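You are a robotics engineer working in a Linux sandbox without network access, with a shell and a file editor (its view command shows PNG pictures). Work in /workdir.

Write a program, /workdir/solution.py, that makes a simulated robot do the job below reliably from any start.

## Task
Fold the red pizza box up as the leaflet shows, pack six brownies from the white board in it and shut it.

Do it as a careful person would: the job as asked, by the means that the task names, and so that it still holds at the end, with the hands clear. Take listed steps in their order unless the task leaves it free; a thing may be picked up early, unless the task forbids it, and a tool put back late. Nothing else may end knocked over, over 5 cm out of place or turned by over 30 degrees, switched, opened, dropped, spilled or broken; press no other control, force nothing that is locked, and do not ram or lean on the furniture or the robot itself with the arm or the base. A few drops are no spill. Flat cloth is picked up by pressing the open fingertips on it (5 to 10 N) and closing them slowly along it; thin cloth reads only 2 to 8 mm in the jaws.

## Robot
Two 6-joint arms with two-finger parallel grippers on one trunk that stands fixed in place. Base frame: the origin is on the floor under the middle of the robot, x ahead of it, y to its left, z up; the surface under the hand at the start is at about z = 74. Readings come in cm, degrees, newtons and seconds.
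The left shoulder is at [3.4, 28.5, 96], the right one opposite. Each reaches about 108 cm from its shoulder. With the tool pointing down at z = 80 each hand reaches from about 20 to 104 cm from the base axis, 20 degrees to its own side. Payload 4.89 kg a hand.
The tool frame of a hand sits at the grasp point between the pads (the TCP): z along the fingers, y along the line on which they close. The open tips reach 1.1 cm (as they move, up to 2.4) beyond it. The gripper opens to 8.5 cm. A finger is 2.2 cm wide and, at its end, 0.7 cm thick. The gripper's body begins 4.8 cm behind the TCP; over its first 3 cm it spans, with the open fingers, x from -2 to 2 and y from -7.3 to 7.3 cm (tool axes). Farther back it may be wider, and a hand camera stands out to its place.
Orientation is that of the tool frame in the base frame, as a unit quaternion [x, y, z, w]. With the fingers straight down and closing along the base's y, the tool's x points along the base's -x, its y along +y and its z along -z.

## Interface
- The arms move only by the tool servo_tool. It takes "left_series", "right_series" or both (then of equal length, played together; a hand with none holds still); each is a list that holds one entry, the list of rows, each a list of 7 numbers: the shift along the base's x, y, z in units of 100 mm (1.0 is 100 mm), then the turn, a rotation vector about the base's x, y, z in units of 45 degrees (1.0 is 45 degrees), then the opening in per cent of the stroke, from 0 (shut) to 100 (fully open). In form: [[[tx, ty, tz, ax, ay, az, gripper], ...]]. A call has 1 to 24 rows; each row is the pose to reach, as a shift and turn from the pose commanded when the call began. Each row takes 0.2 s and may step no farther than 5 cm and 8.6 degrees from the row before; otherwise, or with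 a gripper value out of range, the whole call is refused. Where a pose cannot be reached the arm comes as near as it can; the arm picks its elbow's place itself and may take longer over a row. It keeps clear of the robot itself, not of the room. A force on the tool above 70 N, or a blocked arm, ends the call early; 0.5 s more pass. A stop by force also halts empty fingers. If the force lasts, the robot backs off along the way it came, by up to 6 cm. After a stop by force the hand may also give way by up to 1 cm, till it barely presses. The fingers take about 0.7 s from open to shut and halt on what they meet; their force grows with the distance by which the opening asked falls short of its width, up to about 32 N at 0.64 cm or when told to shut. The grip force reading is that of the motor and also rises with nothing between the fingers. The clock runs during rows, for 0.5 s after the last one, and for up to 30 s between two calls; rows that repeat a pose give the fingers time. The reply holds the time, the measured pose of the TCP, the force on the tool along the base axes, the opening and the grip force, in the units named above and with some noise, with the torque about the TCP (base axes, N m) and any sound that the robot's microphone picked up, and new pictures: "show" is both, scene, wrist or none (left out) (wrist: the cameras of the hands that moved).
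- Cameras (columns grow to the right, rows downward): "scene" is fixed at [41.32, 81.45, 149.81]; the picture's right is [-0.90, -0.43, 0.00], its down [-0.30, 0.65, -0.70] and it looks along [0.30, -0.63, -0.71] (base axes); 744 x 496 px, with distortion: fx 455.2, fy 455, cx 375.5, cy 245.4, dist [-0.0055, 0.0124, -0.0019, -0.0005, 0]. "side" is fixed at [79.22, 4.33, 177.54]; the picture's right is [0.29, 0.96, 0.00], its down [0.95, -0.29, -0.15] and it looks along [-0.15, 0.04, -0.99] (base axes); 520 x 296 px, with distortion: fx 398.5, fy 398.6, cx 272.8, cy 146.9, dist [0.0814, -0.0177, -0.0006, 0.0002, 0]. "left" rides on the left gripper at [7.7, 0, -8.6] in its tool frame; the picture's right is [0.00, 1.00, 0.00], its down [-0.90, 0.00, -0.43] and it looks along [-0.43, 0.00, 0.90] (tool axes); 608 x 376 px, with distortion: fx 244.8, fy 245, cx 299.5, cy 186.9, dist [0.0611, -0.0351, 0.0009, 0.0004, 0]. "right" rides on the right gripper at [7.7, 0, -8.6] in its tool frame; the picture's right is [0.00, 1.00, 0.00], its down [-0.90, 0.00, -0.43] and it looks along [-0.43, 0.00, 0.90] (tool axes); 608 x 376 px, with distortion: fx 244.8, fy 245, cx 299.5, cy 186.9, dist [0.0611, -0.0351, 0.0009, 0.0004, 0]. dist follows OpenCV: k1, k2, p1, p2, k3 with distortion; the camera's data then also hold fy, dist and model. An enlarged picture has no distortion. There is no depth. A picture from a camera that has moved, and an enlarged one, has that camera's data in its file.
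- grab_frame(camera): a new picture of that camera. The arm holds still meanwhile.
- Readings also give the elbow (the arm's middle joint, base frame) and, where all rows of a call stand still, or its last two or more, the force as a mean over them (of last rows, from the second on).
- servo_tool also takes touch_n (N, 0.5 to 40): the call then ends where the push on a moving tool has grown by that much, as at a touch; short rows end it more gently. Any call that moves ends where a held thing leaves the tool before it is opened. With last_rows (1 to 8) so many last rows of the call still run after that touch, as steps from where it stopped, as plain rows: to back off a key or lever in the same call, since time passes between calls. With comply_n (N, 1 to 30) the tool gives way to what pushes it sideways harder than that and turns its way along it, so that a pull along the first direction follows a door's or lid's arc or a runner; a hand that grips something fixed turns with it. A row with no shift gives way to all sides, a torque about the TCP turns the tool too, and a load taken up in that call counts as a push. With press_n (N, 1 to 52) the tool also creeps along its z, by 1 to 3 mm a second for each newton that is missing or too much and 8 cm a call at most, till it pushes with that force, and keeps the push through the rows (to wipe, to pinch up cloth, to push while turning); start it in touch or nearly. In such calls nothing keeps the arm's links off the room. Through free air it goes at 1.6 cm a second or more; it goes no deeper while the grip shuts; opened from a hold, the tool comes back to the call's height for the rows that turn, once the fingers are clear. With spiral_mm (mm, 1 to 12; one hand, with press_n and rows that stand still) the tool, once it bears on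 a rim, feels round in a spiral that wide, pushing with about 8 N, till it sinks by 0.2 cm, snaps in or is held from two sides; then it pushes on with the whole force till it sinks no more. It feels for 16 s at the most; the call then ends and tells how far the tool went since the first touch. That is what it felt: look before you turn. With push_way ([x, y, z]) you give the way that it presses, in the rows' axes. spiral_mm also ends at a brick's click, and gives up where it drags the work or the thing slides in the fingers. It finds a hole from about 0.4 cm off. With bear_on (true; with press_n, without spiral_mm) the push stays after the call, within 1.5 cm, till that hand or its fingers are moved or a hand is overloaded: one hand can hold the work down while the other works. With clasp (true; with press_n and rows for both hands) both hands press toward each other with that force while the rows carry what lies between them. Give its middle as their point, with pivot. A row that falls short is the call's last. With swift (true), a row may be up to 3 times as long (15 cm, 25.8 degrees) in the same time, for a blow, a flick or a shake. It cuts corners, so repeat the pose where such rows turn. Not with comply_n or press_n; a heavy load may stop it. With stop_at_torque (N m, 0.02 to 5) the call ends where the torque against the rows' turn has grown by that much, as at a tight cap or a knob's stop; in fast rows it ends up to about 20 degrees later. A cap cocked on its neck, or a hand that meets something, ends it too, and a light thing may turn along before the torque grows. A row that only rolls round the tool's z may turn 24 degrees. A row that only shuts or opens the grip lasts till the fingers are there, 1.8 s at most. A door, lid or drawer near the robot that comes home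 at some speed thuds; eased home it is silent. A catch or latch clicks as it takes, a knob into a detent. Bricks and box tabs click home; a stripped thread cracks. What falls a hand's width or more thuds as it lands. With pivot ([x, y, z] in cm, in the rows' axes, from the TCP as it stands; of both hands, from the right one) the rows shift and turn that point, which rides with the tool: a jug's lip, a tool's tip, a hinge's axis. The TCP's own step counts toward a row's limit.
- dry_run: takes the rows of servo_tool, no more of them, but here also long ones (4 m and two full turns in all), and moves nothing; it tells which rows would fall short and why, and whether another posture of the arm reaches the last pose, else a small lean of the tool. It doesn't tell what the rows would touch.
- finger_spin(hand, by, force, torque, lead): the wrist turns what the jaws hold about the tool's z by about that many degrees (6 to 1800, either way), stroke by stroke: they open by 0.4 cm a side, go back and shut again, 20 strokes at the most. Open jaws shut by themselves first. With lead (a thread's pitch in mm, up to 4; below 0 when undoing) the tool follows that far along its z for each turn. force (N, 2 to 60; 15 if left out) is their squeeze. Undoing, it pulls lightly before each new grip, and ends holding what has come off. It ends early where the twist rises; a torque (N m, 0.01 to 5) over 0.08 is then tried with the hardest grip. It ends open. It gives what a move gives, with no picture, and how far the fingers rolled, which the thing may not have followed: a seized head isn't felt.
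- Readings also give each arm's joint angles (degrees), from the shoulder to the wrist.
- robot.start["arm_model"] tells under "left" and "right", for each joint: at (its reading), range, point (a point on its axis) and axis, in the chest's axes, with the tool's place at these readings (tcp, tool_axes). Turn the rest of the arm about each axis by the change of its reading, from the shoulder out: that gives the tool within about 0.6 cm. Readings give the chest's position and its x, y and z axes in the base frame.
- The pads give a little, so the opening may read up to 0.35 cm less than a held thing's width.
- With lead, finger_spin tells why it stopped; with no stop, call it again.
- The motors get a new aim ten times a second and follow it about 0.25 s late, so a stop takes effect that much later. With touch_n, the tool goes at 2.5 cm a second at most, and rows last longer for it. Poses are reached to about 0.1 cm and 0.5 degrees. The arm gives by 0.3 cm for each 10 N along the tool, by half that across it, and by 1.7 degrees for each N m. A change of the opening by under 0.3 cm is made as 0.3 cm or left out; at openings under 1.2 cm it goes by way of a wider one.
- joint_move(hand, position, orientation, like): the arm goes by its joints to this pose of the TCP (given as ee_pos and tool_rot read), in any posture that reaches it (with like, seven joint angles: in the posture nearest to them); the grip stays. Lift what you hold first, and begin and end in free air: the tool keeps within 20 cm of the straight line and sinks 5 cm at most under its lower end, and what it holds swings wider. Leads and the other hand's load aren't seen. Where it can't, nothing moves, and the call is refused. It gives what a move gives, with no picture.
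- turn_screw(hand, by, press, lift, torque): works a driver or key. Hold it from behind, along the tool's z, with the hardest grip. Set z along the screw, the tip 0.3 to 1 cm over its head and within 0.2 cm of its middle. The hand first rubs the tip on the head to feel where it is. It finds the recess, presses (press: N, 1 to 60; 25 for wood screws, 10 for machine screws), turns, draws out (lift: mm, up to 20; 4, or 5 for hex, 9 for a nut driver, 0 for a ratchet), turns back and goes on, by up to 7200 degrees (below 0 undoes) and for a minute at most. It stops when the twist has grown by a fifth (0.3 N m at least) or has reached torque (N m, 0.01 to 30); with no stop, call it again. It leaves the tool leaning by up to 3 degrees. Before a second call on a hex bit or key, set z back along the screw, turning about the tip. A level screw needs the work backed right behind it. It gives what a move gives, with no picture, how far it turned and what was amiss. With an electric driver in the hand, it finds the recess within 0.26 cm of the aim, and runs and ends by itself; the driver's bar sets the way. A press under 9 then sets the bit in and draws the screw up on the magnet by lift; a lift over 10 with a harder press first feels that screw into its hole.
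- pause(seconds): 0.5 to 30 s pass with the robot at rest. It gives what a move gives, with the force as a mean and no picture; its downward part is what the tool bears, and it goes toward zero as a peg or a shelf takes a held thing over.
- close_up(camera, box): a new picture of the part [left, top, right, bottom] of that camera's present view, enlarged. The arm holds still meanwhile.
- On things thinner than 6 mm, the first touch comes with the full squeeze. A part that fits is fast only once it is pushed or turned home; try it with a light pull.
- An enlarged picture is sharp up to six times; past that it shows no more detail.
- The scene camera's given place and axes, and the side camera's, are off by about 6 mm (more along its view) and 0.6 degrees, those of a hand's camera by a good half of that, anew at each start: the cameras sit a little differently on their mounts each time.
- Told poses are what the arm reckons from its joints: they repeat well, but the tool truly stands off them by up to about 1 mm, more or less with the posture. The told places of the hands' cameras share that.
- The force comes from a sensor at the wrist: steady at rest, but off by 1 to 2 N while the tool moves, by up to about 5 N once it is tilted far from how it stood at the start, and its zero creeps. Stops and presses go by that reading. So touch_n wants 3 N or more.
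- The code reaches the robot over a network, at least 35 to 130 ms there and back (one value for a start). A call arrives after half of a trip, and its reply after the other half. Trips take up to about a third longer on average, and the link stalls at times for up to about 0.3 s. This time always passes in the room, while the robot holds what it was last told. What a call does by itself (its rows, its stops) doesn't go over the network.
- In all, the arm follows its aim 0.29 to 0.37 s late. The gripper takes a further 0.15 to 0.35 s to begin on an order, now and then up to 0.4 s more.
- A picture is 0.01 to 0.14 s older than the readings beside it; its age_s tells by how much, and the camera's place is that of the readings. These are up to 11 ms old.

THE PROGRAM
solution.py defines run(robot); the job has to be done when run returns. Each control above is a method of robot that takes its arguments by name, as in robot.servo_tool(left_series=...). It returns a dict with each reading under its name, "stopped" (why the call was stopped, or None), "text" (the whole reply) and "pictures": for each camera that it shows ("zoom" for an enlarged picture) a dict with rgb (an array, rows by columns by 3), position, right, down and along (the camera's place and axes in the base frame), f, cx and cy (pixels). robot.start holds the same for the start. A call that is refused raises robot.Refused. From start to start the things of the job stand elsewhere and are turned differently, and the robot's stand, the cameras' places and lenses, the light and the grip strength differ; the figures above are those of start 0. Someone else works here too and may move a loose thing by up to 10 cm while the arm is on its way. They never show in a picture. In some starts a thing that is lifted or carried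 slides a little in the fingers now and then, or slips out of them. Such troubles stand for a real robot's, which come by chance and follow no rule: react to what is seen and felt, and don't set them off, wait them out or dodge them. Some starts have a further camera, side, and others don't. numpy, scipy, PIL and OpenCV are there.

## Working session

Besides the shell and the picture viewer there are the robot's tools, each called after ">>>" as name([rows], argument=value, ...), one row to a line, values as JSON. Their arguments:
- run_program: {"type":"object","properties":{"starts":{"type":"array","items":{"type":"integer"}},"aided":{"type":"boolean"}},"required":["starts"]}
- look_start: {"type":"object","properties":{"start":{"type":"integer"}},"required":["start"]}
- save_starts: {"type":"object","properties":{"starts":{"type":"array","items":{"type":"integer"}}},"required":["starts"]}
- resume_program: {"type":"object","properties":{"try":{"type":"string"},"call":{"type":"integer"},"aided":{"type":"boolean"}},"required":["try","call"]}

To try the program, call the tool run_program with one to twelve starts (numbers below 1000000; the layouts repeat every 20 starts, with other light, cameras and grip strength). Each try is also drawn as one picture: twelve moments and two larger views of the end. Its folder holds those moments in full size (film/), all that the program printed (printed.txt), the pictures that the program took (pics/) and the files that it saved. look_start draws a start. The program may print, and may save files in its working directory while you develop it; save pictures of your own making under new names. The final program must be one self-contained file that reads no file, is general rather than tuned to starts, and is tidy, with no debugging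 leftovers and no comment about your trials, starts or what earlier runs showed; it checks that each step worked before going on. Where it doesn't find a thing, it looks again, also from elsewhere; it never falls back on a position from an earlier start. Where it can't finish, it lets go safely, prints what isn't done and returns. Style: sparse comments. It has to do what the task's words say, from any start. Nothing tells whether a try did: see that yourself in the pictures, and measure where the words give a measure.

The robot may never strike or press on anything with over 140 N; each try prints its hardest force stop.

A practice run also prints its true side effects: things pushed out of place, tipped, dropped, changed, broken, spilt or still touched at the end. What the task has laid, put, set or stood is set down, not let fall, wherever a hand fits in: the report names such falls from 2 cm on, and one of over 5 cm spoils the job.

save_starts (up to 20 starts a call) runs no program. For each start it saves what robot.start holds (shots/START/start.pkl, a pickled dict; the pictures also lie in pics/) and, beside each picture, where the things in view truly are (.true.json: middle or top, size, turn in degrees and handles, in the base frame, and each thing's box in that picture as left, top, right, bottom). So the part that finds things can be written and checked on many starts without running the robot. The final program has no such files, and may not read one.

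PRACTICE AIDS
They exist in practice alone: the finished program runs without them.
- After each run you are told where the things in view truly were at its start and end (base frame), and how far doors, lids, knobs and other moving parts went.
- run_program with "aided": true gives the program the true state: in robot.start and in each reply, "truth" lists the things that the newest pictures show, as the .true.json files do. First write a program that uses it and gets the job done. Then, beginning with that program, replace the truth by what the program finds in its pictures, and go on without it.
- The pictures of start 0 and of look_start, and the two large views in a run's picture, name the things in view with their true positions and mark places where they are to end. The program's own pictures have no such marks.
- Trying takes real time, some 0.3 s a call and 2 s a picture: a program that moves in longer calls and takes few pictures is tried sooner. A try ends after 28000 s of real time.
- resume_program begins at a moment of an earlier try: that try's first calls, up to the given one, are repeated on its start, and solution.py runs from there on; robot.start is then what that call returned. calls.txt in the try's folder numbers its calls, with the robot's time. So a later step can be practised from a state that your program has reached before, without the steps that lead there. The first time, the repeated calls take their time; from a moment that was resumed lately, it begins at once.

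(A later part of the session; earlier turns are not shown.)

>>> run_program(starts=[14,18,0,11,1,13], aided=true)

```text
start 14: the program ran to its end; ended at 174 s after 113 calls; force stops 1, the hardest at 70 N; side effects: none; picture: runs/038_start14/film.png
truly, at the start (base frame, cm): red pizza box middle [46.1, 23.0, 74.1], turned 10.0 degrees; brownie middle [42.5, -22.5, 76.2], turned -1.0 degrees; red pizza box inside top [46.1, 23.1, 74.3], turned 10.0 degrees; brownie middle [50.5, -22.1, 76.2], turned 6.0 degrees; brownie middle [41.7, -6.5, 76.2], turned -2.0 degrees; brownie middle [50.1, -14.1, 76.2], turned 5.0 degrees; brownie middle [42.1, -14.5, 76.2], turned 8.0 degrees; brownie middle [49.7, -6.1, 76.2], turned 1.0 degrees; leaflet middle [74.4, 18.4, 87.3], turned -90.0 degrees; red pizza box right side middle [58.0, 25.1, 74.1], turned to 0.0 degrees (shut 90.0, open 0.0); skinning box front clip middle [47.0, -30.1, 74.6], turned to 0.0 degrees (shut 0.0, open 90.0); skinning box left clip middle [57.3, -37.5, 74.6], turned to 0.0 degrees (shut 0.0, open 90.0); skinning box lid middle [47.0, -37.5, 75.7], turned -180.0 degrees; red pizza box right front ear middle [60.2, 12.5, 74.1], turned to -0.0 degrees (shut 90.0, open 0.0); red pizza box right back ear middle [55.8, 37.4, 74.1], turned to 0.0 degrees (shut 90.0, open 0.0); white board middle [46.1, -14.3, 74.5], turned -177.0 degrees
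truly, at the end (base frame, cm): red pizza box middle [43.7, 23.0, 74.1], turned 1.0 degrees; brownie middle [42.5, -22.5, 76.2], turned -1.0 degrees; red pizza box inside top [43.7, 23.1, 74.3], turned 1.0 degrees; brownie middle [50.5, -22.1, 76.2], turned 6.0 degrees; brownie middle [41.7, -6.5, 76.2], turned -2.0 degrees; brownie middle [50.1, -14.1, 76.2], turned 5.0 degrees; brownie middle [42.1, -14.5, 76.2], turned 8.0 degrees; brownie middle [49.7, -6.1, 76.2], turned 1.0 degrees; red pizza box left side middle [33.5, 22.8, 76.5], turned to 77.0 degrees (shut 90.0, open 0.0); red pizza box front wall middle [43.9, 10.4, 74.2], turned to 0.2 degrees (shut 90.0, open 0.0); red pizza box left front ear middle [33.7, 10.1, 76.5], turned to -0.2 degrees (shut 90.0, open 0.0); red pizza box wall top middle [43.9, 7.7, 74.2], turned to -0.1 degrees (shut 90.0, open 0.0); red pizza box right side middle [55.8, 23.2, 74.2], turned to 0.0 degrees (shut 90.0, open 0.0); red pizza box right back ear middle [55.5, 35.7, 74.2], turned to 0.6 degrees (shut 90.0, open 0.0); red pizza box back wall middle [43.5, 35.5, 74.1], turned to 0.0 degrees (shut 90.0, open 0.0); red pizza box inner wall middle [44.0, 5.0, 74.2], turned to -0.0 degrees (shut 90.0, open 0.0)
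truly, parts that move: red pizza box right side turns from 90 (shut) to 0 (open) degrees: 0 at the start, 0 to 0.6 on the way, 0 at the end; skinning box front clip turns from 0 (shut) to 90 (open) degrees: 0 at the start, 0 to 0 on the way, 0 at the end; skinning box left clip turns from 0 (shut) to 90 (open) degrees: 0 at the start, 0 to 0 on the way, 0 at the end; red pizza box right front ear turns from 90 (shut) to 0 (open) degrees: -0 at the start, -0 to 0.2 on the way, 0.2 at the end; red pizza box right back ear turns from 90 (shut) to 0 (open) degrees: 0 at the start, 0 to 0.6 on the way, 0.6 at the end; red pizza box back wall turns from 90 (shut) to 0 (open) degrees: -0 at the start, -0.3 to 0.1 on the way, 0 at the end; red pizza box left side turns from 90 (shut) to 0 (open) degrees: 0 at the start, 0 to 133.1 on the way, 77 at the end; red pizza box left back ear turns from 90 (shut) to 0 (open) degrees: 0 at the start, 0 to 1.2 on the way, -0 at the end
near wall: the edge slipped off the finger
near wall: stopped in row 5 (right hand): the force on the tool passed its limit at 70 N (the readings are from after the stop); the commanded pose is now the measured one
near wall: no edge to push on
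far wall: no edge to push on
far wall: no edge to push on
far wall: no edge to push on
far wall: no edge to push on
Stopped: the crease "far wall" would not fold. Not done: side walls, ears, front wall, inner wall and tabs, wings and flap of the lid, back wall, packing six brownies, shutting the lid.

start 18: the program ran to its end; ended at 110 s after 66 calls; force stops 0; side effects: none; picture: runs/038_start18/film.png
truly, at the start (base frame, cm): red pizza box middle [48.3, 31.7, 74.1], turned -7.0 degrees; brownie middle [46.2, -1.1, 76.2], turned -178.0 degrees; red pizza box inside top [48.3, 31.9, 74.3], turned -7.0 degrees; brownie middle [47.9, -17.0, 76.2], turned -179.0 degrees; brownie middle [47.1, -9.1, 76.2], turned -169.0 degrees; brownie middle [39.1, -9.9, 76.2], turned -172.0 degrees; brownie middle [38.3, -2.0, 76.2], turned -171.0 degrees; brownie middle [40.0, -17.9, 76.2], turned -176.0 degrees; leaflet middle [74.7, 23.6, 87.3], turned -90.0 degrees; red pizza box right side middle [60.3, 30.3, 74.1], turned to 0.0 degrees (shut 90.0, open 0.0); tea towel middle [75.5, -17.1, 76.0], its own corners [[76.9, -31.7, 74.1], [81.7, -18.0, 74.1], [70.2, -5.9, 74.1], [70.5, -16.1, 76.4]], 21% lying open; red pizza box right back ear middle [61.7, 42.8, 74.1], turned to 0.0 degrees (shut 90.0, open 0.0); red pizza box right front ear middle [58.8, 17.7, 74.1], turned to -0.0 degrees (shut 90.0, open 0.0); skinning box left clip middle [57.3, -32.5, 74.6], turned to 0.0 degrees (shut 0.0, open 90.0); second window handle middle [92.9, 40.6, 122.7], turned to 0.0 degrees (shut 0.0, open 90.0); yellow t-shirt middle [75.4, 59.7, 77.1], its own corners (two of the hem, then the upper outer ends) [[78.6, 60.8, 74.9], [76.0, 61.5, 74.1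], [69.6, 68.3, 74.1], [78.1, 49.7, 74.2]], the middle of its top edge [71.0, 58.0, 74.2], 21% lying open
truly, at the end (base frame, cm): red pizza box middle [49.1, 31.2, 74.1], turned -9.0 degrees; brownie middle [46.2, -1.1, 76.2], turned -178.0 degrees; red pizza box inside top [49.2, 31.4, 74.3], turned -9.0 degrees; brownie middle [47.9, -17.0, 76.2], turned -179.0 degrees; brownie middle [47.1, -9.1, 76.2], turned -169.0 degrees; brownie middle [39.1, -9.9, 76.2], turned -172.0 degrees; brownie middle [38.3, -2.0, 76.2], turned -171.0 degrees; brownie middle [40.0, -17.9, 76.2], turned -176.0 degrees; red pizza box front wall middle [47.2, 18.8, 74.2], turned to 0.2 degrees (shut 90.0, open 0.0); red pizza box wall top middle [46.8, 16.1, 74.2], turned to -0.0 degrees (shut 90.0, open 0.0); red pizza box left side middle [37.3, 33.1, 74.8], turned to 15.3 degrees (shut 90.0, open 0.0); red pizza box left back ear middle [39.3, 45.4, 74.8], turned to 1.0 degrees (shut 90.0, open 0.0); red pizza box right side middle [61.1, 29.4, 74.2], turned to 0.4 degrees (shut 90.0, open 0.0); red pizza box back wall middle [51.1, 43.7, 74.1], turned to 0.0 degrees (shut 90.0, open 0.0); red pizza box left front ear middle [35.4, 20.5, 74.8], turned to -0.0 degrees (shut 90.0, open 0.0); red pizza box inner wall middle [46.4, 13.4, 74.2], turned to -0.0 degrees (shut 90.0, open 0.0)
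truly, parts that move: red pizza box right side turns from 90 (shut) to 0 (open) degrees: 0 at the start, 0 to 0.4 on the way, 0.4 at the end; red pizza box right back ear turns from 90 (shut) to 0 (open) degrees: 0 at the start, 0 to 0 on the way, 0 at the end; red pizza box right front ear turns from 90 (shut) to 0 (open) degrees: -0 at the start, -0 to 0.2 on the way, 0.1 at the end; skinning box left clip turns from 0 (shut) to 90 (open) degrees: 0 at the start, 0 to 0 on the way, 0 at the end; second window handle turns from 0 (shut) to 90 (open) degrees: 0 at the start, 0 to 0 on the way, 0 at the end; skinning box front clip turns from 0 (shut) to 90 (open) degrees: 0 at the start, 0 to 0 on the way, 0 at the end; red pizza box front wall turns from 90 (shut) to 0 (open) degrees: -0 at the start, -0 to 0.5 on the way, 0.2 at the end; red pizza box left side turns from 90 (shut) to 0 (open) degrees: 0 at the start, 0 to 35.7 on the way, 15.3 at the end
Stopped: the crease "near wall" would not fold. Not done: side walls, ears, front wall, inner wall and tabs, wings and flap of the lid, back wall, packing six brownies, shutting the lid.

start 0: the program ran to its end; ended at 271 s after 157 calls; force stops 1, the hardest at 70 N; side effects: kid tee was pushed out of place; picture: runs/038_start0/film.png
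truly, at the start (base frame, cm): red pizza box middle [67.1, 21.3, 74.1], turned -17.0 degrees; brownie middle [74.1, -17.9, 76.2], turned 95.0 degrees; red pizza box inside top [67.2, 21.5, 74.3], turned -17.0 degrees; brownie middle [66.2, -19.2, 76.2], turned 105.0 degrees; brownie middle [72.7, -10.0, 76.2], turned 103.0 degrees; brownie middle [58.3, -20.6, 76.2], turned 94.0 degrees; brownie middle [64.8, -11.4, 76.2], turned 102.0 degrees; brownie middle [56.9, -12.7, 76.2], turned 97.0 degrees; red pizza box left side middle [55.6, 24.9, 74.1], turned to 0.0 degrees (shut 90.0, open 0.0); red pizza box left front ear middle [51.9, 12.7, 74.2], turned to 0.0 degrees (shut 90.0, open 0.0); red pizza box front wall middle [63.5, 9.3, 74.2], turned to 0.0 degrees (shut 90.0, open 0.0); red pizza box wall top middle [62.7, 6.7, 74.2], turned to -0.0 degrees (shut 90.0, open 0.0); red pizza box inner wall middle [61.9, 4.1, 74.2], turned to -0.0 degrees (shut 90.0, open 0.0); red pizza box left back ear middle [59.3, 36.8, 74.1], turned to 0.0 degrees (shut 90.0, open 0.0); white board middle [65.5, -15.3, 74.5], turned -80.0 degrees; red pizza box back wall middle [70.8, 33.4, 74.2], turned to 0.3 degrees (shut 90.0, open 0.0)
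truly, at the end (base frame, cm): red pizza box middle [60.4, 19.6, 74.1], turned 0.0 degrees; brownie middle [74.1, -17.9, 76.2], turned 95.0 degrees; red pizza box inside top [60.4, 19.8, 74.3], turned 0.0 degrees; brownie middle [66.2, -19.2, 76.2], turned 105.0 degrees; brownie middle [72.7, -10.0, 76.2], turned 103.0 degrees; brownie middle [58.3, -20.6, 76.2], turned 94.0 degrees; brownie middle [64.8, -11.4, 76.2], turned 102.0 degrees; brownie middle [56.9, -12.7, 76.2], turned 97.0 degrees; red pizza box left back ear middle [52.6, 29.4, 77.2], turned to 91.7 degrees (shut 90.0, open 0.0); red pizza box right front ear middle [68.1, 9.1, 77.3], turned to 76.2 degrees (shut 90.0, open 0.0); red pizza box right back ear middle [68.2, 29.4, 77.3], turned to 91.5 degrees (shut 90.0, open 0.0); red pizza box left front ear middle [52.7, 9.0, 77.3], turned to 74.1 degrees (shut 90.0, open 0.0); red pizza box wall top middle [60.4, 4.3, 74.2], turned to -0.0 degrees (shut 90.0, open 0.0); red pizza box front wall middle [60.4, 7.1, 74.2], turned to 0.1 degrees (shut 90.0, open 0.0); red pizza box inner wall middle [60.4, 1.6, 74.2], turned to 0.1 degrees (shut 90.0, open 0.0); red pizza box back wall middle [60.4, 32.2, 74.2], turned to 0.2 degrees (shut 90.0, open 0.0)
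truly, parts that move: red pizza box left side turns from 90 (shut) to 0 (open) degrees: 0 at the start, 0 to 132.6 on the way, 72.8 at the end; red pizza box left front ear turns from 90 (shut) to 0 (open) degrees: 0 at the start, -0.1 to 135.5 on the way, 74.1 at the end; red pizza box front wall turns from 90 (shut) to 0 (open) degrees: 0 at the start, 0 to 0.3 on the way, 0.1 at the end; red pizza box wall top turns from 90 (shut) to 0 (open) degrees: -0 at the start, -0 to -0 on the way, -0 at the end; red pizza box inner wall turns from 90 (shut) to 0 (open) degrees: -0 at the start, -0 to 0.1 on the way, 0.1 at the end; red pizza box left back ear turns from 90 (shut) to 0 (open) degrees: 0 at the start, -0.2 to 159.9 on the way, 91.7 at the end; red pizza box back wall turns from 90 (shut) to 0 (open) degrees: 0.3 at the start, 0.1 to 0.3 on the way, 0.2 at the end; skinning box right clip turns from 0 (shut) to 90 (open) degrees: 0 at the start, 0 to 0 on the way, 0 at the end
far wall: no edge to push on
far wall: stopped in row 5 (right hand): the force on the tool passed its limit at 70 N (the readings are from after the stop); the commanded pose is now the measured one
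far wall: no edge to push on
inner: no edge to push on
inner: no edge to push on
inner: no edge to push on
inner: no edge to push on
Stopped: the crease "inner" would not fold. Not done: front wall, inner wall and tabs, wings and flap of the lid, back wall, packing six brownies, shutting the lid.

start 11: the program ran to its end; ended at 86 s after 60 calls; force stops 0; side effects: none; picture: runs/038_start11/film.png
truly, at the start (base frame, cm): red pizza box middle [62.8, 26.2, 74.1], turned -5.0 degrees; brownie middle [57.7, -6.5, 76.2], turned 89.0 degrees; red pizza box inside top [62.8, 26.4, 74.3], turned -5.0 degrees; brownie middle [57.7, -14.5, 76.2], turned 86.0 degrees; brownie middle [65.7, -6.5, 76.2], turned 93.0 degrees; brownie middle [65.7, -14.5, 76.2], turned 96.0 degrees; brownie middle [73.7, -14.4, 76.2], turned 87.0 degrees; brownie middle [73.7, -6.4, 76.2], turned 94.0 degrees; skinning box front clip middle [67.0, -30.1, 74.6], turned to 0.0 degrees (shut 0.0, open 90.0); skinning box right clip middle [56.7, -37.5, 74.6], turned to 0.0 degrees (shut 0.0, open 90.0); skinning box lid middle [67.0, -37.5, 75.7], turned -180.0 degrees; red pizza box left front ear middle [49.8, 14.4, 74.1], turned to -0.0 degrees (shut 90.0, open 0.0); red pizza box left side middle [50.8, 27.1, 74.1], turned to 0.0 degrees (shut 90.0, open 0.0); skinning box back clip middle [67.0, -44.8, 74.6], turned to 0.0 degrees (shut 0.0, open 90.0); red pizza box front wall middle [61.8, 13.6, 74.1], turned to -0.0 degrees (shut 90.0, open 0.0); red pizza box wall top middle [61.6, 10.9, 74.1], turned to -0.0 degrees (shut 90.0, open 0.0)
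truly, at the end (base frame, cm): red pizza box middle [62.7, 26.0, 74.1], turned -5.0 degrees; brownie middle [57.7, -6.5, 76.2], turned 89.0 degrees; red pizza box inside top [62.7, 26.2, 74.3], turned -5.0 degrees; brownie middle [57.7, -14.5, 76.2], turned 86.0 degrees; brownie middle [65.7, -6.5, 76.2], turned 93.0 degrees; brownie middle [65.7, -14.5, 76.2], turned 96.0 degrees; brownie middle [73.7, -14.4, 76.2], turned 87.0 degrees; brownie middle [73.7, -6.4, 76.2], turned 94.0 degrees; red pizza box front wall middle [61.7, 13.5, 74.2], turned to 0.1 degrees (shut 90.0, open 0.0); red pizza box wall top middle [61.5, 10.7, 74.2], turned to -0.0 degrees (shut 90.0, open 0.0); red pizza box right side middle [74.8, 25.1, 74.2], turned to 0.1 degrees (shut 90.0, open 0.0); red pizza box left side middle [50.7, 27.0, 74.2], turned to 0.1 degrees (shut 90.0, open 0.0); red pizza box back wall middle [63.7, 38.6, 74.1], turned to 0.0 degrees (shut 90.0, open 0.0); red pizza box inner wall middle [61.3, 8.1, 74.2], turned to -0.0 degrees (shut 90.0, open 0.0); red pizza box left back ear middle [51.7, 39.5, 74.2], turned to 1.3 degrees (shut 90.0, open 0.0); red pizza box right front ear middle [73.7, 12.4, 74.2], turned to 0.0 degrees (shut 90.0, open 0.0)
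truly, parts that move: skinning box front clip turns from 0 (shut) to 90 (open) degrees: 0 at the start, 0 to 0 on the way, 0 at the end; skinning box right clip turns from 0 (shut) to 90 (open) degrees: 0 at the start, 0 to 0 on the way, 0 at the end; red pizza box left front ear turns from 90 (shut) to 0 (open) degrees: -0 at the start, -0 to 0.3 on the way, 0.3 at the end; red pizza box left side turns from 90 (shut) to 0 (open) degrees: 0 at the start, 0 to 0.1 on the way, 0.1 at the end; skinning box back clip turns from 0 (shut) to 90 (open) degrees: 0 at the start, 0 to 0 on the way, 0 at the end; red pizza box front wall turns from 90 (shut) to 0 (open) degrees: -0 at the start, -0 to 0.1 on the way, 0.1 at the end; red pizza box wall top turns from 90 (shut) to 0 (open) degrees: -0 at the start, -0 to -0 on the way, -0 at the end; red pizza box left back ear turns from 90 (shut) to 0 (open) degrees: 0 at the start, 0 to 1.3 on the way, 1.3 at the end
near wall: no edge to push on
near wall: no edge to push on
near wall: no edge to push on
near wall: no edge to push on
Stopped: the crease "near wall" would not fold. Not done: side walls, ears, front wall, inner wall and tabs, wings and flap of the lid, back wall, packing six brownies, shutting the lid.

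start 1: the program ran to its end; ended at 86 s after 59 calls; force stops 1, the hardest at 70 N; side effects: none; picture: runs/038_start1/film.png
truly, at the start (base frame, cm): red pizza box middle [56.5, 30.4, 74.1], turned -3.0 degrees; brownie middle [69.3, -5.4, 76.2], turned 85.0 degrees; red pizza box inside top [56.5, 30.6, 74.3], turned -3.0 degrees; brownie middle [53.5, -3.2, 76.2], turned 80.0 degrees; brownie middle [52.4, -11.1, 76.2], turned 77.0 degrees; brownie middle [68.2, -13.3, 76.2], turned 78.0 degrees; brownie middle [60.3, -12.2, 76.2], turned 87.0 degrees; brownie middle [61.4, -4.3, 76.2], turned 84.0 degrees; leaflet middle [85.3, 25.2, 87.3], turned -95.0 degrees; skinning box front clip middle [57.0, -25.1, 74.6], turned to 0.0 degrees (shut 0.0, open 90.0); white board middle [60.9, -8.3, 74.5], turned -98.0 degrees; red pizza box right back ear middle [69.2, 42.2, 74.1], turned to 0.0 degrees (shut 90.0, open 0.0); red pizza box right side middle [68.6, 29.7, 74.1], turned to 0.0 degrees (shut 90.0, open 0.0); skinning box lid middle [57.0, -32.5, 75.7], turned -180.0 degrees; red pizza box back wall middle [57.2, 43.0, 74.1], turned to -0.0 degrees (shut 90.0, open 0.0); skinning box right clip middle [46.7, -32.5, 74.6], turned to 0.0 degrees (shut 0.0, open 90.0)
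truly, at the end (base frame, cm): red pizza box middle [57.3, 30.3, 74.1], turned -4.0 degrees; brownie middle [69.3, -5.4, 76.2], turned 85.0 degrees; red pizza box inside top [57.3, 30.5, 74.3], turned -4.0 degrees; brownie middle [53.5, -3.2, 76.2], turned 80.0 degrees; brownie middle [52.4, -11.1, 76.2], turned 77.0 degrees; brownie middle [68.2, -13.3, 76.2], turned 78.0 degrees; brownie middle [60.3, -12.2, 76.2], turned 87.0 degrees; brownie middle [61.4, -4.3, 76.2], turned 84.0 degrees; red pizza box front wall middle [56.3, 17.8, 74.2], turned to 0.2 degrees (shut 90.0, open 0.0); red pizza box wall top middle [56.1, 15.0, 74.2], turned to -0.0 degrees (shut 90.0, open 0.0); red pizza box left side middle [45.2, 31.2, 74.2], turned to 0.0 degrees (shut 90.0, open 0.0); red pizza box left back ear middle [46.2, 43.7, 74.2], turned to 1.0 degrees (shut 90.0, open 0.0); red pizza box inner wall middle [55.9, 12.3, 74.2], turned to -0.0 degrees (shut 90.0, open 0.0); red pizza box right side middle [69.3, 29.4, 74.2], turned to 0.2 degrees (shut 90.0, open 0.0); red pizza box back wall middle [58.2, 42.8, 74.1], turned to 0.0 degrees (shut 90.0, open 0.0); red pizza box left front ear middle [44.3, 18.5, 74.2], turned to 0.6 degrees (shut 90.0, open 0.0)
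truly, parts that move: skinning box front clip turns from 0 (shut) to 90 (open) degrees: 0 at the start, 0 to 0 on the way, 0 at the end; red pizza box right back ear turns from 90 (shut) to 0 (open) degrees: 0 at the start, 0 to 0 on the way, 0 at the end; red pizza box right side turns from 90 (shut) to 0 (open) degrees: 0 at the start, 0 to 0.2 on the way, 0.2 at the end; red pizza box back wall turns from 90 (shut) to 0 (open) degrees: -0 at the start, -0 to 0.1 on the way, 0 at the end; skinning box right clip turns from 0 (shut) to 90 (open) degrees: 0 at the start, 0 to 0 on the way, 0 at the end; second window handle turns from 0 (shut) to 90 (open) degrees: 0 at the start, 0 to 0 on the way, 0 at the end; red pizza box left side turns from 90 (shut) to 0 (open) degrees: 0 at the start, 0 to 0.1 on the way, 0 at the end; red pizza box left front ear turns from 90 (shut) to 0 (open) degrees: -0 at the start, -0 to 0.7 on the way, 0.6 at the end
near wall: no edge to push on
near wall: no edge to push on
near wall: no edge to push on
near wall: stopped in row 5 (right hand): the force on the tool passed its limit at 70 N (the readings are from after the stop); the commanded pose is now the measured one
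Stopped: the crease "near wall" would not fold. Not done: side walls, ears, front wall, inner wall and tabs, wings and flap of the lid, back wall, packing six brownies, shutting the lid.

start 13: the program ran to its end; ended at 377 s after 228 calls; force stops 0; side effects: kid tee was pushed out of place; picture: runs/038_start13/film.png
truly, at the start (base frame, cm): red pizza box middle [52.8, 15.4, 74.2], turned -17.0 degrees; brownie middle [45.3, -19.2, 76.2], turned 75.0 degrees; red pizza box inside top [52.9, 15.5, 74.3], turned -17.0 degrees; brownie middle [59.2, -30.5, 76.2], turned 73.0 degrees; brownie middle [43.6, -27.0, 76.2], turned 72.0 degrees; brownie middle [51.4, -28.7, 76.2], turned 82.0 degrees; brownie middle [53.1, -20.9, 76.2], turned 79.0 degrees; brownie middle [60.9, -22.7, 76.2], turned 80.0 degrees; leaflet middle [79.6, 7.1, 87.3], turned -93.0 degrees; red pizza box right side middle [64.4, 11.9, 74.2], turned to -0.0 degrees (shut 90.0, open 0.0); red pizza box right front ear middle [60.7, -0.3, 74.2], turned to -0.0 degrees (shut 90.0, open 0.0); red pizza box front wall middle [49.2, 3.3, 74.2], turned to 0.0 degrees (shut 90.0, open 0.0); red pizza box right back ear middle [67.9, 23.9, 74.2], turned to -0.0 degrees (shut 90.0, open 0.0); red pizza box wall top middle [48.4, 0.7, 74.2], turned to -0.0 degrees (shut 90.0, open 0.0); red pizza box inner wall middle [47.6, -1.9, 74.2], turned to -0.0 degrees (shut 90.0, open 0.0); red pizza box back wall middle [56.4, 27.4, 74.2], turned to 0.2 degrees (shut 90.0, open 0.0)
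truly, at the end (base frame, cm): red pizza box middle [49.8, 15.7, 74.1], turned 1.0 degrees; brownie middle [45.3, -19.2, 76.2], turned 75.0 degrees; red pizza box inside top [49.8, 15.9, 74.3], turned 1.0 degrees; brownie middle [59.2, -30.5, 76.2], turned 73.0 degrees; brownie middle [43.6, -27.0, 76.2], turned 72.0 degrees; brownie middle [51.4, -28.7, 76.2], turned 82.0 degrees; brownie middle [53.1, -20.9, 76.2], turned 79.0 degrees; brownie middle [60.9, -22.7, 76.2], turned 80.0 degrees; red pizza box inner wall middle [50.0, 0.5, 77.9], turned to 70.3 degrees (shut 90.0, open 0.0); red pizza box right front ear middle [57.6, 5.0, 77.2], turned to 69.7 degrees (shut 90.0, open 0.0); red pizza box wall top middle [50.0, 0.5, 75.4], turned to 14.3 degrees (shut 90.0, open 0.0); red pizza box right back ear middle [57.4, 25.6, 77.2], turned to 90.1 degrees (shut 90.0, open 0.0); red pizza box left front ear middle [42.4, 5.1, 77.2], turned to 75.8 degrees (shut 90.0, open 0.0); red pizza box left back ear middle [42.0, 25.4, 77.1], turned to 89.8 degrees (shut 90.0, open 0.0); red pizza box front wall middle [49.9, 3.2, 74.7], turned to 12.6 degrees (shut 90.0, open 0.0); red pizza box back wall middle [49.6, 28.3, 74.2], turned to 0.2 degrees (shut 90.0, open 0.0)
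truly, parts that move: red pizza box right side turns from 90 (shut) to 0 (open) degrees: -0 at the start, -0 to 131.5 on the way, 73.3 at the end; red pizza box right front ear turns from 90 (shut) to 0 (open) degrees: -0 at the start, -0 to 138.2 on the way, 69.7 at the end; red pizza box front wall turns from 90 (shut) to 0 (open) degrees: 0 at the start, -0.9 to 93.5 on the way, 12.6 at the end; red pizza box right back ear turns from 90 (shut) to 0 (open) degrees: -0 at the start, -0.2 to 159.2 on the way, 90.1 at the end; red pizza box wall top turns from 90 (shut) to 0 (open) degrees: -0 at the start, -2.1 to 56.6 on the way, 14.3 at the end; red pizza box inner wall turns from 90 (shut) to 0 (open) degrees: -0 at the start, -0 to 121.9 on the way, 70.3 at the end; red pizza box back wall turns from 90 (shut) to 0 (open) degrees: 0.2 at the start, 0.1 to 0.8 on the way, 0.2 at the end; skinning box front clip turns from 0 (shut) to 90 (open) degrees: 0 at the start, 0 to 0 on the way, 0 at the end
near wall: no edge to push on
near wall: no edge to push on
far wall: no edge to push on
Stopped: the tabs did not click home. Not done: inner wall and tabs, wings and flap of the lid, back wall, packing six brownies, shutting the lid.
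```

```bash
cd /workdir; cut -c1-170 runs/038_start11/log.txt | head -32; echo; cut -c1-170 runs/038_start18/log.txt | head -50
```

```text
3 look#1 l [62.67 26.29] -4.4 q=165/191=0.86 d=0.08 err=[-0.13  0.09] 0.6 
    survey 47.0 [ 64.03 -11.41  74.82] -1.91
6 look#3 l [62.8  26.24] -4.4 q=250/270=0.93 d=0.05 err=[0.   0.04] 0.6 
8 look#5 l [62.81 26.19] -4.3 q=218/256=0.85 d=0.05 err=[ 0.01 -0.01] 0.7 
10 look#7 l [62.76 26.21] -4.5 q=151/197=0.77 d=0.07 err=[-0.04  0.01] 0.5 
10 look#7 l [62.84 26.28] -4.3 q=1247/1325=0.94 d=0.04 err=[0.04 0.08] 0.7 
14 look#9 l [62.84 26.17] -4.3 q=139/162=0.86 d=0.07 err=[ 0.04 -0.03] 0.7 
20 bear r tip=[-0.02 -3.54  0.8 ] F=[-3.7  3.3 41.5] op=3.17 gf=5.0 oF=[-0.  0.  0.] 
20 look#10 l [62.83 26.18] -4.3 q=130/162=0.80 d=0.07 err=[ 0.03 -0.02] -0.3 
25 table l tip=[-16.19   1.05   0.07] F=[0.3 0.6 0.2] op=0.0 gf=26.4 oF=[-4.  3. 41.] 
27 edge l tip=[-13.22   1.     0.23] F=[-2.6  0.3  5.2] op=0.0 gf=26.9 oF=[-4.  3. 42.] 
29 edge l tip=[-11.51   1.01   0.23] F=[-3.   1.7  5.6] op=0.0 gf=27.2 oF=[-4.  3. 41.] 
31 edge l tip=[-9.89  1.01  0.2 ] F=[-2.9 -0.   4.9] op=0.0 gf=26.6 oF=[-4.  3. 41.] 
32 edge l tip=[-8.36  1.02  0.2 ] F=[-2.6  1.4  4.2] op=0.0 gf=26.8 oF=[-4.  3. 41.] 
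  !! near wall: no edge to push on
36 look#11 l [62.88 26.2 ] -4.3 q=141/174=0.81 d=0.07 err=[ 0.08 -0.  ] -0.3 NW=-0/0
40 table l tip=[-16.09   1.     0.05] F=[ 0.4  0.3 -0.2] op=0.0 gf=22.1 oF=[-5.  3. 42.] 
42 edge l tip=[-13.23   1.01   0.2 ] F=[-3.   0.5  4.7] op=0.0 gf=21.7 oF=[-4.  3. 41.] 
44 edge l tip=[-11.59   1.03   0.22] F=[-2.9  0.7  5.6] op=0.0 gf=21.4 oF=[-4.  3. 42.] 
45 edge l tip=[-9.97  1.04  0.21] F=[-2.3  1.3  3.8] op=0.0 gf=23.2 oF=[-4.  3. 42.] 
47 edge l tip=[-8.48  1.01  0.21] F=[-2.7  0.7  4.4] op=0.0 gf=21.5 oF=[-5.  3. 41.] 
  !! near wall: no edge to push on
50 look#12 l [62.86 26.19] -4.3 q=141/175=0.81 d=0.07 err=[ 0.06 -0.01] -0.3 NW=0/0
55 table l tip=[-16.23   1.02  -0.01] F=[0.2 0.2 1. ] op=0.0 gf=23.1 oF=[-5.  3. 42.] 
57 edge l tip=[-13.25   0.97   0.22] F=[-2.4  0.3  4.8] op=0.0 gf=22.8 oF=[-5.  3. 41.] 
58 edge l tip=[-11.56   0.98   0.21] F=[-3.2 -0.2  5.4] op=0.0 gf=23.3 oF=[-5.  3. 41.] 
60 edge l tip=[-9.94  1.02  0.2 ] F=[-2.3  0.6  5.3] op=0.0 gf=22.8 oF=[-4.  3. 41.] 
62 edge l tip=[-8.44  0.97  0.21] F=[-2.7 -0.3  4.7] op=0.0 gf=23.5 oF=[-5.  3. 41.] 
  !! near wall: no edge to push on
66 look#13 l [62.87 26.18] -4.3 q=141/174=0.81 d=0.07 err=[ 0.07 -0.02] -0.3 NW=-0/0
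70 table l tip=[-16.11   1.02   0.07] F=[ 0.2 -0.1  0.3] op=0.0 gf=24.0 oF=[-3.  3. 42.] 
72 edge l tip=[-13.14   0.96   0.22] F=[-2.7  1.2  4.2] op=0.0 gf=24.0 oF=[-3.  3. 41.] 

4 look#1 l [48.24 31.93] -6.5 q=247/247=1.00 d=0.04 err=[-0.06  0.23] 0.5 
    survey 29.5 [42.41 -9.78 75.11] 3.06
6 look#3 l [48.35 31.88] -6.4 q=270/270=1.00 d=0.04 err=[0.05 0.18] 0.6 
8 look#5 l [48.41 31.86] -6.4 q=244/257=0.95 d=0.04 err=[0.11 0.16] 0.6 
11 look#7 l [48.49 31.67] -6.5 q=175/202=0.87 d=0.06 err=[ 0.19 -0.03] 0.5 
11 look#7 l [48.2  31.73] -6.8 q=1247/1328=0.94 d=0.04 err=[-0.1   0.03] 0.2 
16 look#9 l [48.27 31.61] -6.8 q=143/163=0.88 d=0.07 err=[-0.03 -0.09] 0.2 
21 bear r tip=[-0.02 -3.49  0.8 ] F=[-0.9  6.5 41.2] op=3.16 gf=4.4 oF=[-0.  0.  0.] 
21 look#10 l [48.27 31.7 ] -6.8 q=130/162=0.80 d=0.07 err=[-0.03  0.  ] 0.2 
25 table l tip=[-16.34   0.96   0.04] F=[-0.4  0.3  0.2] op=0.0 gf=24.6 oF=[-1.  4. 42.] 
28 edge l tip=[-14.59   0.98   0.02] F=[-16.6   2.2   3.7] op=0.0 gf=24.1 oF=[ 1.  2. 42.] 
30 edge l tip=[-14.51   0.96   0.  ] F=[-20.1   3.9   4.6] op=0.0 gf=23.9 oF=[ 2.  2. 42.] 
32 risen l tip=[-14.07   1.01   1.28] F=[-20.1   5.    0.3] op=0.0 gf=23.8 oF=[ 4.  1. 41.] 
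    felt -0.87
34 peak l tip=[-14.06   1.     1.28] F=[-19.8   4.9   0.6] op=0.0 gf=24.3 oF=[ 5.  1. 41.] 
44 look#11 l [48.8  31.49] -7.8 q=150/199=0.75 d=0.07 err=[ 0.   -0.01] 0.2 NW=7/5
48 table l tip=[-16.14   1.07   0.02] F=[-0.7  0.1  0. ] op=0.0 gf=24.1 oF=[ 4.  1. 42.] 
50 edge l tip=[-15.23   1.06   0.01] F=[-20.3   3.9   4.1] op=0.0 gf=23.7 oF=[ 7. -2. 40.] 
53 risen l tip=[-14.75   1.08   1.31] F=[-16.2   2.8   1.2] op=0.0 gf=24.2 oF=[ 7. -2. 40.] 
    felt -0.19
55 peak l tip=[-14.74   1.08   1.32] F=[-16.1   2.5   1.3] op=0.0 gf=24.0 oF=[ 7. -2. 40.] 
64 look#12 l [49.08 31.33] -8.4 q=160/199=0.80 d=0.07 err=[-0.02 -0.07] -0.4 NW=8/6
68 table l tip=[-16.24   1.12   0.09] F=[-0.6  0.  -0.1] op=0.0 gf=23.1 oF=[ 6. -2. 40.] 
70 edge l tip=[-14.62   1.12   0.04] F=[-15.6   1.9   2.6] op=0.0 gf=23.0 oF=[ 8. -4. 42.] 
72 edge l tip=[-14.59   1.12   0.01] F=[-20.3   3.9   4. ] op=0.0 gf=22.3 oF=[ 8. -4. 42.] 
75 risen l tip=[-14.07   1.11   1.51] F=[-17.4   3.2   1.3] op=0.0 gf=22.8 oF=[ 8. -4. 42.] 
    felt -0.8
77 peak l tip=[-14.05   1.11   1.51] F=[-17.4   3.    1.4] op=0.0 gf=22.9 oF=[ 9. -4. 42.] 
86 look#13 l [49.43 31.2 ] -8.7 q=154/198=0.78 d=0.07 err=[ 0.03 -0.1 ] -0.7 NW=14/15
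90 table l tip=[-16.14   1.     0.02] F=[-0.7  0.4  0.7] op=0.0 gf=24.5 oF=[ 7. -4. 43.] 
92 edge l tip=[-15.54   1.03   0.03] F=[-21.1   3.8   4.4] op=0.0 gf=24.5 oF=[11. -3. 42.] 
95 risen l tip=[-14.62   1.05   1.46] F=[-10.8   1.7   1.7] op=0.0 gf=23.9 oF=[10. -3. 42.] 
    felt -0.26
97 peak l tip=[-14.62   1.05   1.46] F=[-11.    1.4   1.4] op=0.0 gf=24.5 oF=[10. -3. 42.] 
106 look#14 l [49.52 31.23] -8.9 q=161/198=0.81 d=0.07 err=[ 0.02 -0.07] 0.1 NW=15/15
  !! Stopped: the crease "near wall" would not fold. Not done: side walls, ears, front wall, inner wall and tabs, wings and flap of the lid, back wall, packing six browni
    [1] end: front=0 top=-0 NW=15 NBE=1 FW=0 back=0 NFE=-0 inner=-0 ([49.1, 31.2, 74.1], -9.0, 0)
```

```bash
cd /workdir; cut -c1-170 runs/038_start13/log.txt | head -150
```

```text
3 look#1 l [52.88 15.47] -16.8 q=205/252=0.81 d=0.06 err=[0.08 0.07] 0.2 
    survey 35.0 [ 52.21 -24.74  74.72] -13.74
6 look#3 l [52.9  15.54] -16.6 q=170/212=0.80 d=0.07 err=[0.1  0.14] 0.4 
8 look#5 l [52.85 15.5 ] -16.8 q=195/269=0.72 d=0.05 err=[0.05 0.1 ] 0.2 
10 look#7 l [52.99 15.49] -16.7 q=134/212=0.63 d=0.06 err=[0.19 0.09] 0.3 
10 look#7 l [52.88 15.44] -16.8 q=1210/1362=0.89 d=0.04 err=[0.08 0.04] 0.2 
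15 look#9 l [52.92 15.34] -16.8 q=143/162=0.88 d=0.07 err=[ 0.12 -0.06] 0.2 
21 bear r tip=[-0.08 -3.56  0.72] F=[-3.5  2.5 39.4] op=3.19 gf=7.2 oF=[-0.  0. -0.] 
21 look#10 l [52.92 15.35] -16.8 q=133/162=0.82 d=0.07 err=[ 0.12 -0.05] 0.2 
25 table l tip=[-16.23   1.02   0.08] F=[-0.1 -0.2  0.2] op=0.0 gf=27.4 oF=[-4.  4. 42.] 
27 edge l tip=[-13.28   0.96   0.29] F=[-3.4  0.   6.1] op=0.0 gf=25.6 oF=[-3.  4. 42.] 
29 edge l tip=[-11.76   1.     0.29] F=[-3.7 -0.3  6.5] op=0.0 gf=23.9 oF=[-3.  4. 42.] 
31 edge l tip=[-10.37   0.96   0.29] F=[-5.2 -0.3  8.8] op=0.0 gf=23.5 oF=[-3.  4. 42.] 
33 edge l tip=[-8.99  0.99  0.27] F=[-5.1 -0.2  8.6] op=0.0 gf=23.9 oF=[-3.  4. 41.] 
  !! near wall: no edge to push on
36 look#11 l [52.91 15.41] -16.7 q=137/173=0.79 d=0.08 err=[0.11 0.11] 0.3 NW=-3/0
40 table l tip=[-16.22   1.05   0.08] F=[0.  0.  0.2] op=0.0 gf=25.7 oF=[-3.  4. 41.] 
42 edge l tip=[-13.22   1.01   0.3 ] F=[-4.2 -0.   6.7] op=0.0 gf=24.0 oF=[-3.  4. 42.] 
44 edge l tip=[-11.72   0.97   0.27] F=[-5.   0.3  9. ] op=0.0 gf=23.8 oF=[-3.  4. 41.] 
46 edge l tip=[-10.36   1.01   0.26] F=[-5.8  0.   9.9] op=0.0 gf=24.3 oF=[-3.  4. 42.] 
48 edge l tip=[-9.04  1.03  0.28] F=[-4.8  0.2  9.4] op=0.0 gf=23.8 oF=[-3.  4. 41.] 
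  !! near wall: no edge to push on
51 look#12 l [52.91 15.37] -16.8 q=138/173=0.80 d=0.08 err=[0.11 0.07] 0.2 NW=-3/0
55 table l tip=[-16.23   0.95   0.03] F=[-0.1 -0.3  0.1] op=0.0 gf=24.7 oF=[-3.  4. 41.] 
57 edge l tip=[-14.47   1.     0.02] F=[-18.6   1.3   4.2] op=0.0 gf=24.7 oF=[ 2. -1. 41.] 
60 risen l tip=[-13.53   1.     2.32] F=[-17.9   2.2   4.4] op=0.0 gf=24.6 oF=[ 4. -1. 41.] 
    felt -0.9
66 peak l tip=[-7.22  0.98  2.75] F=[-4.9 -1.   1.8] op=0.0 gf=24.5 oF=[ 3. -1. 41.] 
74 look#13 l [53.38 15.1 ] -17.8 q=106/142=0.75 d=0.09 err=[0.08 0.1 ] 0.2 NW=78/77
80 wall held l tip=[-10.06   4.08   2.33] F=[ 0.  -1.1  0.5] op=0.28 gf=29.3 oF=[ 3. -0. 40.] 
89 look#14 l [48.36 11.48] -0.2 q=130/150=0.87 d=0.08 err=[0.06 0.08] -0.2 
91 look#15 l [48.43 11.43] -0.1 q=141/150=0.94 d=0.07 err=[0.13 0.03] -0.1 
95 bear r tip=[-0.05 -3.49  0.74] F=[ 0.5  8.5 41.8] op=3.05 gf=5.5 oF=[-0.  0.  0.] 
95 look#16 l [48.32 11.42] -0.2 q=130/150=0.87 d=0.07 err=[0.02 0.02] -0.2 
100 table l tip=[16.14  1.03  0.08] F=[ 0.5 -0.3  0.1] op=0.0 gf=27.5 oF=[-2.  6. 42.] 
101 edge l tip=[13.46  0.98  0.28] F=[2.4 0.  4. ] op=0.0 gf=27.3 oF=[-4.  5. 43.] 
103 edge l tip=[11.88  0.96  0.3 ] F=[3.2 0.3 4.8] op=0.0 gf=24.5 oF=[-4.  5. 43.] 
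105 edge l tip=[10.43  0.98  0.3 ] F=[ 3.5 -0.1  5.1] op=0.0 gf=27.4 oF=[-3.  5. 43.] 
107 edge l tip=[8.89 0.98 0.3 ] F=[3.4 0.1 5.1] op=0.0 gf=27.3 oF=[-4.  5. 43.] 
  !! far wall: no edge to push on
110 look#17 l [48.25 11.37] 0.3 q=131/170=0.77 d=0.08 err=[0.15 0.07] 0.3 FW=-1/0
115 table l tip=[16.27  0.99  0.04] F=[-0.3 -0.2  0.6] op=0.0 gf=27.2 oF=[-3.  5. 43.] 
117 edge l tip=[14.69  1.04  0.23] F=[17.7 -0.4  0.5] op=0.0 gf=27.2 oF=[-4.  5. 44.] 
120 risen l tip=[13.58  1.06  2.69] F=[15.4  1.4  5. ] op=0.0 gf=27.6 oF=[-5.  4. 44.] 
    felt -0.59
126 peak l tip=[7.56 0.97 2.82] F=[5.1 0.7 0.8] op=0.0 gf=27.5 oF=[-4.  3. 43.] 
134 look#18 l [48.11 11.33] 0.7 q=107/144=0.74 d=0.09 err=[0.11 0.03] -0.3 FW=76/76
143 ear l tip=[7.83 6.39 2.45] F=[-0.9  0.1  0. ] op=0.0 gf=26.7 oF=[-4.  3. 43.] 
146 look#19 l [48.05 11.34] 0.6 q=128/155=0.83 d=0.09 err=[0.05 0.04] -0.4 FBE=91/91
155 ear l tip=[-7.9   6.42  2.44] F=[1.  0.2 0.1] op=0.0 gf=27.3 oF=[-4.  2. 43.] 
157 look#20 l [48.11 11.34] 0.7 q=138/172=0.80 d=0.08 err=[0.11 0.14] -0.3 NBE=91/nan
165 look#21 r [48.07 11.29] 0.5 q=114/127=0.90 d=0.06 err=[0.07 0.09] -0.5 
170 bear l tip=[-0.16  6.52  0.59] F=[  0.5 -10.   36.1] op=3.16 gf=6.0 oF=[ 1.  0. -0.] 
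170 look#22 r [48.08 11.29] 0.4 q=113/127=0.89 d=0.06 err=[0.08 0.09] -0.6 
177 ear r tip=[ 6.55 -7.88  2.4 ] F=[ 0.4 -0.3  0.3] op=0.0 gf=24.4 oF=[ 0. -7. 37.] 
180 look#23 r [48.08 11.34] 0.5 q=111/131=0.85 d=0.06 err=[0.08 0.14] -0.5 FFE=76/77
187 ear r tip=[-6.48 -7.85  2.39] F=[ 0.9 -0.9 -0.5] op=0.0 gf=27.3 oF=[-0. -6. 37.] 
189 look#24 r [48.09 11.3 ] 0.4 q=134/148=0.91 d=0.06 err=[0.09 0.1 ] -0.6 NFE=75/76 NBE=97/91
193 table r tip=[ -0.   -22.13   0.03] F=[-0.1  0.6 -0.5] op=0.0 gf=27.6 oF=[-0. -6. 37.] 
195 edge r tip=[ -0.   -20.51   0.  ] F=[  0.4 -18.1   1. ] op=0.0 gf=27.4 oF=[-1.  4. 37.] 
198 risen r tip=[  0.03 -19.42   2.71] F=[ -2.9 -15.1   5.1] op=0.0 gf=27.4 oF=[-1.  7. 36.] 
    felt -0.71
202 look#25 r [48.08 11.77] 0.2 q=132/146=0.90 d=0.08 err=[0.08 0.17] -0.8 inner=35/36
206 pinched r tip=[  0.03 -16.3    2.67] F=[-1.8 -7.4  0.5] op=0.28 gf=29.0 oF=[-1.  6. 36.] 
210 front up r tip=[-0.01 -9.68  7.55] F=[ 0.3 -4.3  1.6] op=0.28 gf=28.8 oF=[-1.  6. 36.] 
214 look#26 r [48.1  11.64] 0.3 q=106/150=0.71 d=0.09 err=[0.1  0.04] -0.7 front=45/45
220 roll r tip=[-3.53 -7.16  7.05] F=[-1.8 -0.8 10.1] op=0.0 gf=24.4 oF=[ 1.  3. 36.] 
225 taken l tip=[ 5.06 -6.47  7.2 ] F=[-5.7  5.8 24.4] op=0.0 gf=23.9 oF=[-1. -2. -0.] 
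    [1] taken: inner=75 top=4 NFE=96 front=90 FFE=96 FW=75 NW=76 FBE=91 ([48.1, 11.5, 74.1], 0.0, 0)
231 roll l tip=[ 5.12 -6.19  5.59] F=[ 1.3 -0.4  1.1] op=0.0 gf=24.0 oF=[-0. -0. -0.] stopped in row 4 (left hand): the force on the tool changed 
    [2] roll: NFE=90 inner=89 front=90 top=8 FFE=93 NW=79 FW=80 FBE=91 ([48.3, 11.6, 74.1], -1.0, 0)
235 pinched r tip=[-4.94 -9.87  2.56] F=[-0.1  0.4 -1.1] op=5.01 gf=32.4 oF=[ 1. -1. -2.] 
236 pinched r tip=[-4.99 -9.88  2.57] F=[ 0.   0.8 -1.6] op=5.01 gf=32.7 oF=[ 0. -1. -1.] 
    [3] pinched: NFE=89 inner=99 top=1 front=88 FFE=89 NW=80 FW=80 FBE=91 ([48.2, 9.7, 74.5], -1.0, 1)
238 bearing r tip=[-4.96 -9.84  1.53] F=[-3.9 -1.2 16.6] op=4.87 gf=29.5 oF=[ 1. -1. -1.] 
242 pressed l tip=[ 6.27 -9.36  3.7 ] F=[-4.4 15.3 39.5] op=0.0 gf=23.9 oF=[ -3. -15.  24.] 
245 pressed l tip=[ 6.35 -9.19  0.48] F=[-3.  16.7 41.1] op=0.0 gf=23.8 oF=[ -4. -25.  24.] 
247 pressed l tip=[ 6.35 -9.2   0.47] F=[-5.1 17.7 51.2] op=0.0 gf=23.8 oF=[ -4. -25.  24.] 
249 pressed l tip=[ 6.36 -9.2   0.47] F=[-4.8 16.2 52.9] op=0.0 gf=24.3 oF=[ -3. -24.  23.] 
258 look#27 r [50.61  9.12] 2.7 q=102/157=0.65 d=0.10 err=[0.11 0.02] -0.3 front=48/nan top=51/28 inner=20/73
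262 look#28 r [50.57  9.13] 2.6 q=105/135=0.78 d=0.09 err=[0.07 0.03] -0.4 top=54/28 inner=22/73
267 bear l tip=[-0.05  6.54  0.6 ] F=[-0.2 -6.4 30.2] op=3.11 gf=3.7 oF=[-1.  1.  0.] 
267 look#29 r [50.62  9.11] 2.6 q=99/131=0.76 d=0.12 err=[0.12 0.01] -0.4 top=61/28 inner=26/73
273 roll r tip=[-3.56 -7.25  6.6 ] F=[-0.6 -1.2 -0.4] op=0.0 gf=24.4 oF=[-1. -6. 30.] 
278 taken l tip=[ 4.97 -6.71  6.09] F=[ 0.6 -1.3 -1.6] op=0.0 gf=27.4 oF=[-0. -1. -2.] 
    [4] taken: inner=73 NFE=77 FFE=77 top=28 front=51 FW=76 NW=77 FBE=90 ([50.4, 9.2, 74.1], 3.0, 0)
284 roll l tip=[ 4.99 -7.31  2.72] F=[ 0.5 -1.2 -1.5] op=0.0 gf=27.7 oF=[-1. -1.  1.] 
    [5] roll: NFE=69 FFE=65 inner=90 front=3 top=33 FW=76 NW=77 FBE=90 ([50.6, 12.9, 74.3], 1.0, 1)
288 pinched r tip=[-4.99 -9.84  2.59] F=[-0.  -0.1 -1.3] op=0.31 gf=14.3 oF=[ 1. -1. -2.] 
290 pinched r tip=[-5.03 -9.93  2.51] F=[-1.   0.9  0. ] op=0.31 gf=14.4 oF=[ 0. -1.  2.] 
    [6] pinched: NFE=60 inner=56 top=20 FFE=61 front=15 NW=74 FW=75 ([50.1, 14.6, 74.2], 2.0, 1)
292 bearing r tip=[-4.99 -9.94  0.77] F=[-3. -6. 19.] op=0.31 gf=14.6 oF=[ 0. -0. -0.] 
296 pressed l tip=[ 5.94 -9.82  4.91] F=[-11.9   4.2  53.4] op=0.0 gf=23.8 oF=[-2. -8. 25.] 
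298 pressed l tip=[ 5.95 -9.81  4.91] F=[-11.    3.6  51.1] op=0.0 gf=23.9 oF=[-2. -8. 26.] 
300 pressed l tip=[ 5.96 -9.81  4.91] F=[-11.7   4.1  51.5] op=0.0 gf=23.4 oF=[-2. -8. 24.] 
303 pressed l tip=[ 5.97 -9.82  4.91] F=[-12.    4.   51.3] op=0.0 gf=23.6 oF=[-1. -8. 25.] 
312 look#30 r [50.35 15.01] 1.4 q=99/155=0.64 d=0.20 err=[ 0.05 -0.49] -0.6 front=17/12 top=53/9 inner=21/72 NFE=83/76 FFE=71/61
316 look#31 r [50.35 15.6 ] 1.4 q=117/147=0.80 d=0.08 err=[0.05 0.1 ] -0.6 top=55/9 inner=23/72
322 bear l tip=[-0.07  6.55  0.59] F=[ 1.3 -6.5 30.3] op=3.05 gf=4.2 oF=[ 0.  1. -1.] 
322 look#32 r [50.37 15.59] 1.2 q=112/147=0.76 d=0.08 err=[0.07 0.09] -0.8 top=55/9 inner=23/72
329 roll r tip=[-3.54 -7.28  6.57] F=[-0.2 -0.7 -1.3] op=0.0 gf=20.5 oF=[ 2. -6. 30.] 
334 taken l tip=[ 4.95 -6.68  6.12] F=[ 0.7 -1.3 -1.4] op=0.0 gf=26.9 oF=[-0. -1. -1.] 
    [7] taken: NFE=76 FFE=70 inner=72 front=23 FW=73 top=16 NW=74 FBE=90 ([50.2, 15.6, 74.1], 2.0, 0)
340 roll l tip=[ 4.96 -7.32  2.71] F=[ 0.6 -1.  -1.6] op=0.0 gf=27.0 oF=[-0.  0. -0.] 
    [8] roll: NFE=86 FFE=70 NW=74 FW=73 front=19 inner=72 top=16 FBE=90 ([50.2, 15.6, 74.1], 2.0, 0)
344 pinched r tip=[-5.02 -9.82  2.58] F=[-0.5  0.4 -1. ] op=0.28 gf=28.6 oF=[ 0. -1. -2.] 
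346 pinched r tip=[-5.02 -9.87  2.59] F=[-0.5 -0.2  1.3] op=0.28 gf=28.9 oF=[ 0. -0. -0.] 
    [9] pinched: NFE=90 FFE=70 inner=72 front=19 top=16 NW=74 FW=73 FBE=90 ([50.2, 15.7, 74.2], 2.0, 0)
348 bearing r tip=[-4.76 -9.77  1.28] F=[ 4.2 -0.4 10.4] op=0.31 gf=29.0 oF=[ 0. -0. -0.] 
352 pressed l tip=[ 5.96 -9.67  0.54] F=[-3.3  0.8 13.4] op=0.0 gf=23.6 oF=[ 0. -2. 24.] 
354 pressed l tip=[ 5.97 -9.68  0.5 ] F=[-12.1   2.9  52. ] op=0.0 gf=24.1 oF=[ 2. -3. 25.] 
356 pressed l tip=[ 5.99 -9.68  0.5 ] F=[-12.1   3.1  52.3] op=0.0 gf=23.4 oF=[ 2. -3. 25.] 
358 pressed l tip=[ 6.   -9.69  0.5 ] F=[-11.6   2.9  49.8] op=0.0 gf=23.7 oF=[ 3. -3. 25.] 
368 look#33 r [49.98 15.65] 0.8 q=103/144=0.72 d=0.10 err=[0.08 0.05] -0.2 front=25/nan top=49/14 inner=62/70
370 look#34 r [49.98 15.63] 0.7 q=119/156=0.76 d=0.08 err=[0.08 0.03] -0.3 top=47/14 inner=60/70
374 bear l tip=[-0.02  6.52  0.61] F=[ 2.3 -8.7 29.1] op=3.16 gf=5.2 oF=[ 0.  0. -1.] 
374 look#35 r [50.02 15.63] 0.6 q=123/167=0.74 d=0.09 err=[0.12 0.03] -0.4 inner=55/70
  !! Stopped: the tabs did not click home. Not done: inner wall and tabs, wings and flap of the lid, back wall, packing six brownies, shutting the lid.
    [10] end: inner=70 FFE=70 top=14 FBE=90 NFE=76 NBE=90 front=13 back=0 ([49.8, 15.7, 74.1], 1.0, 0)
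```

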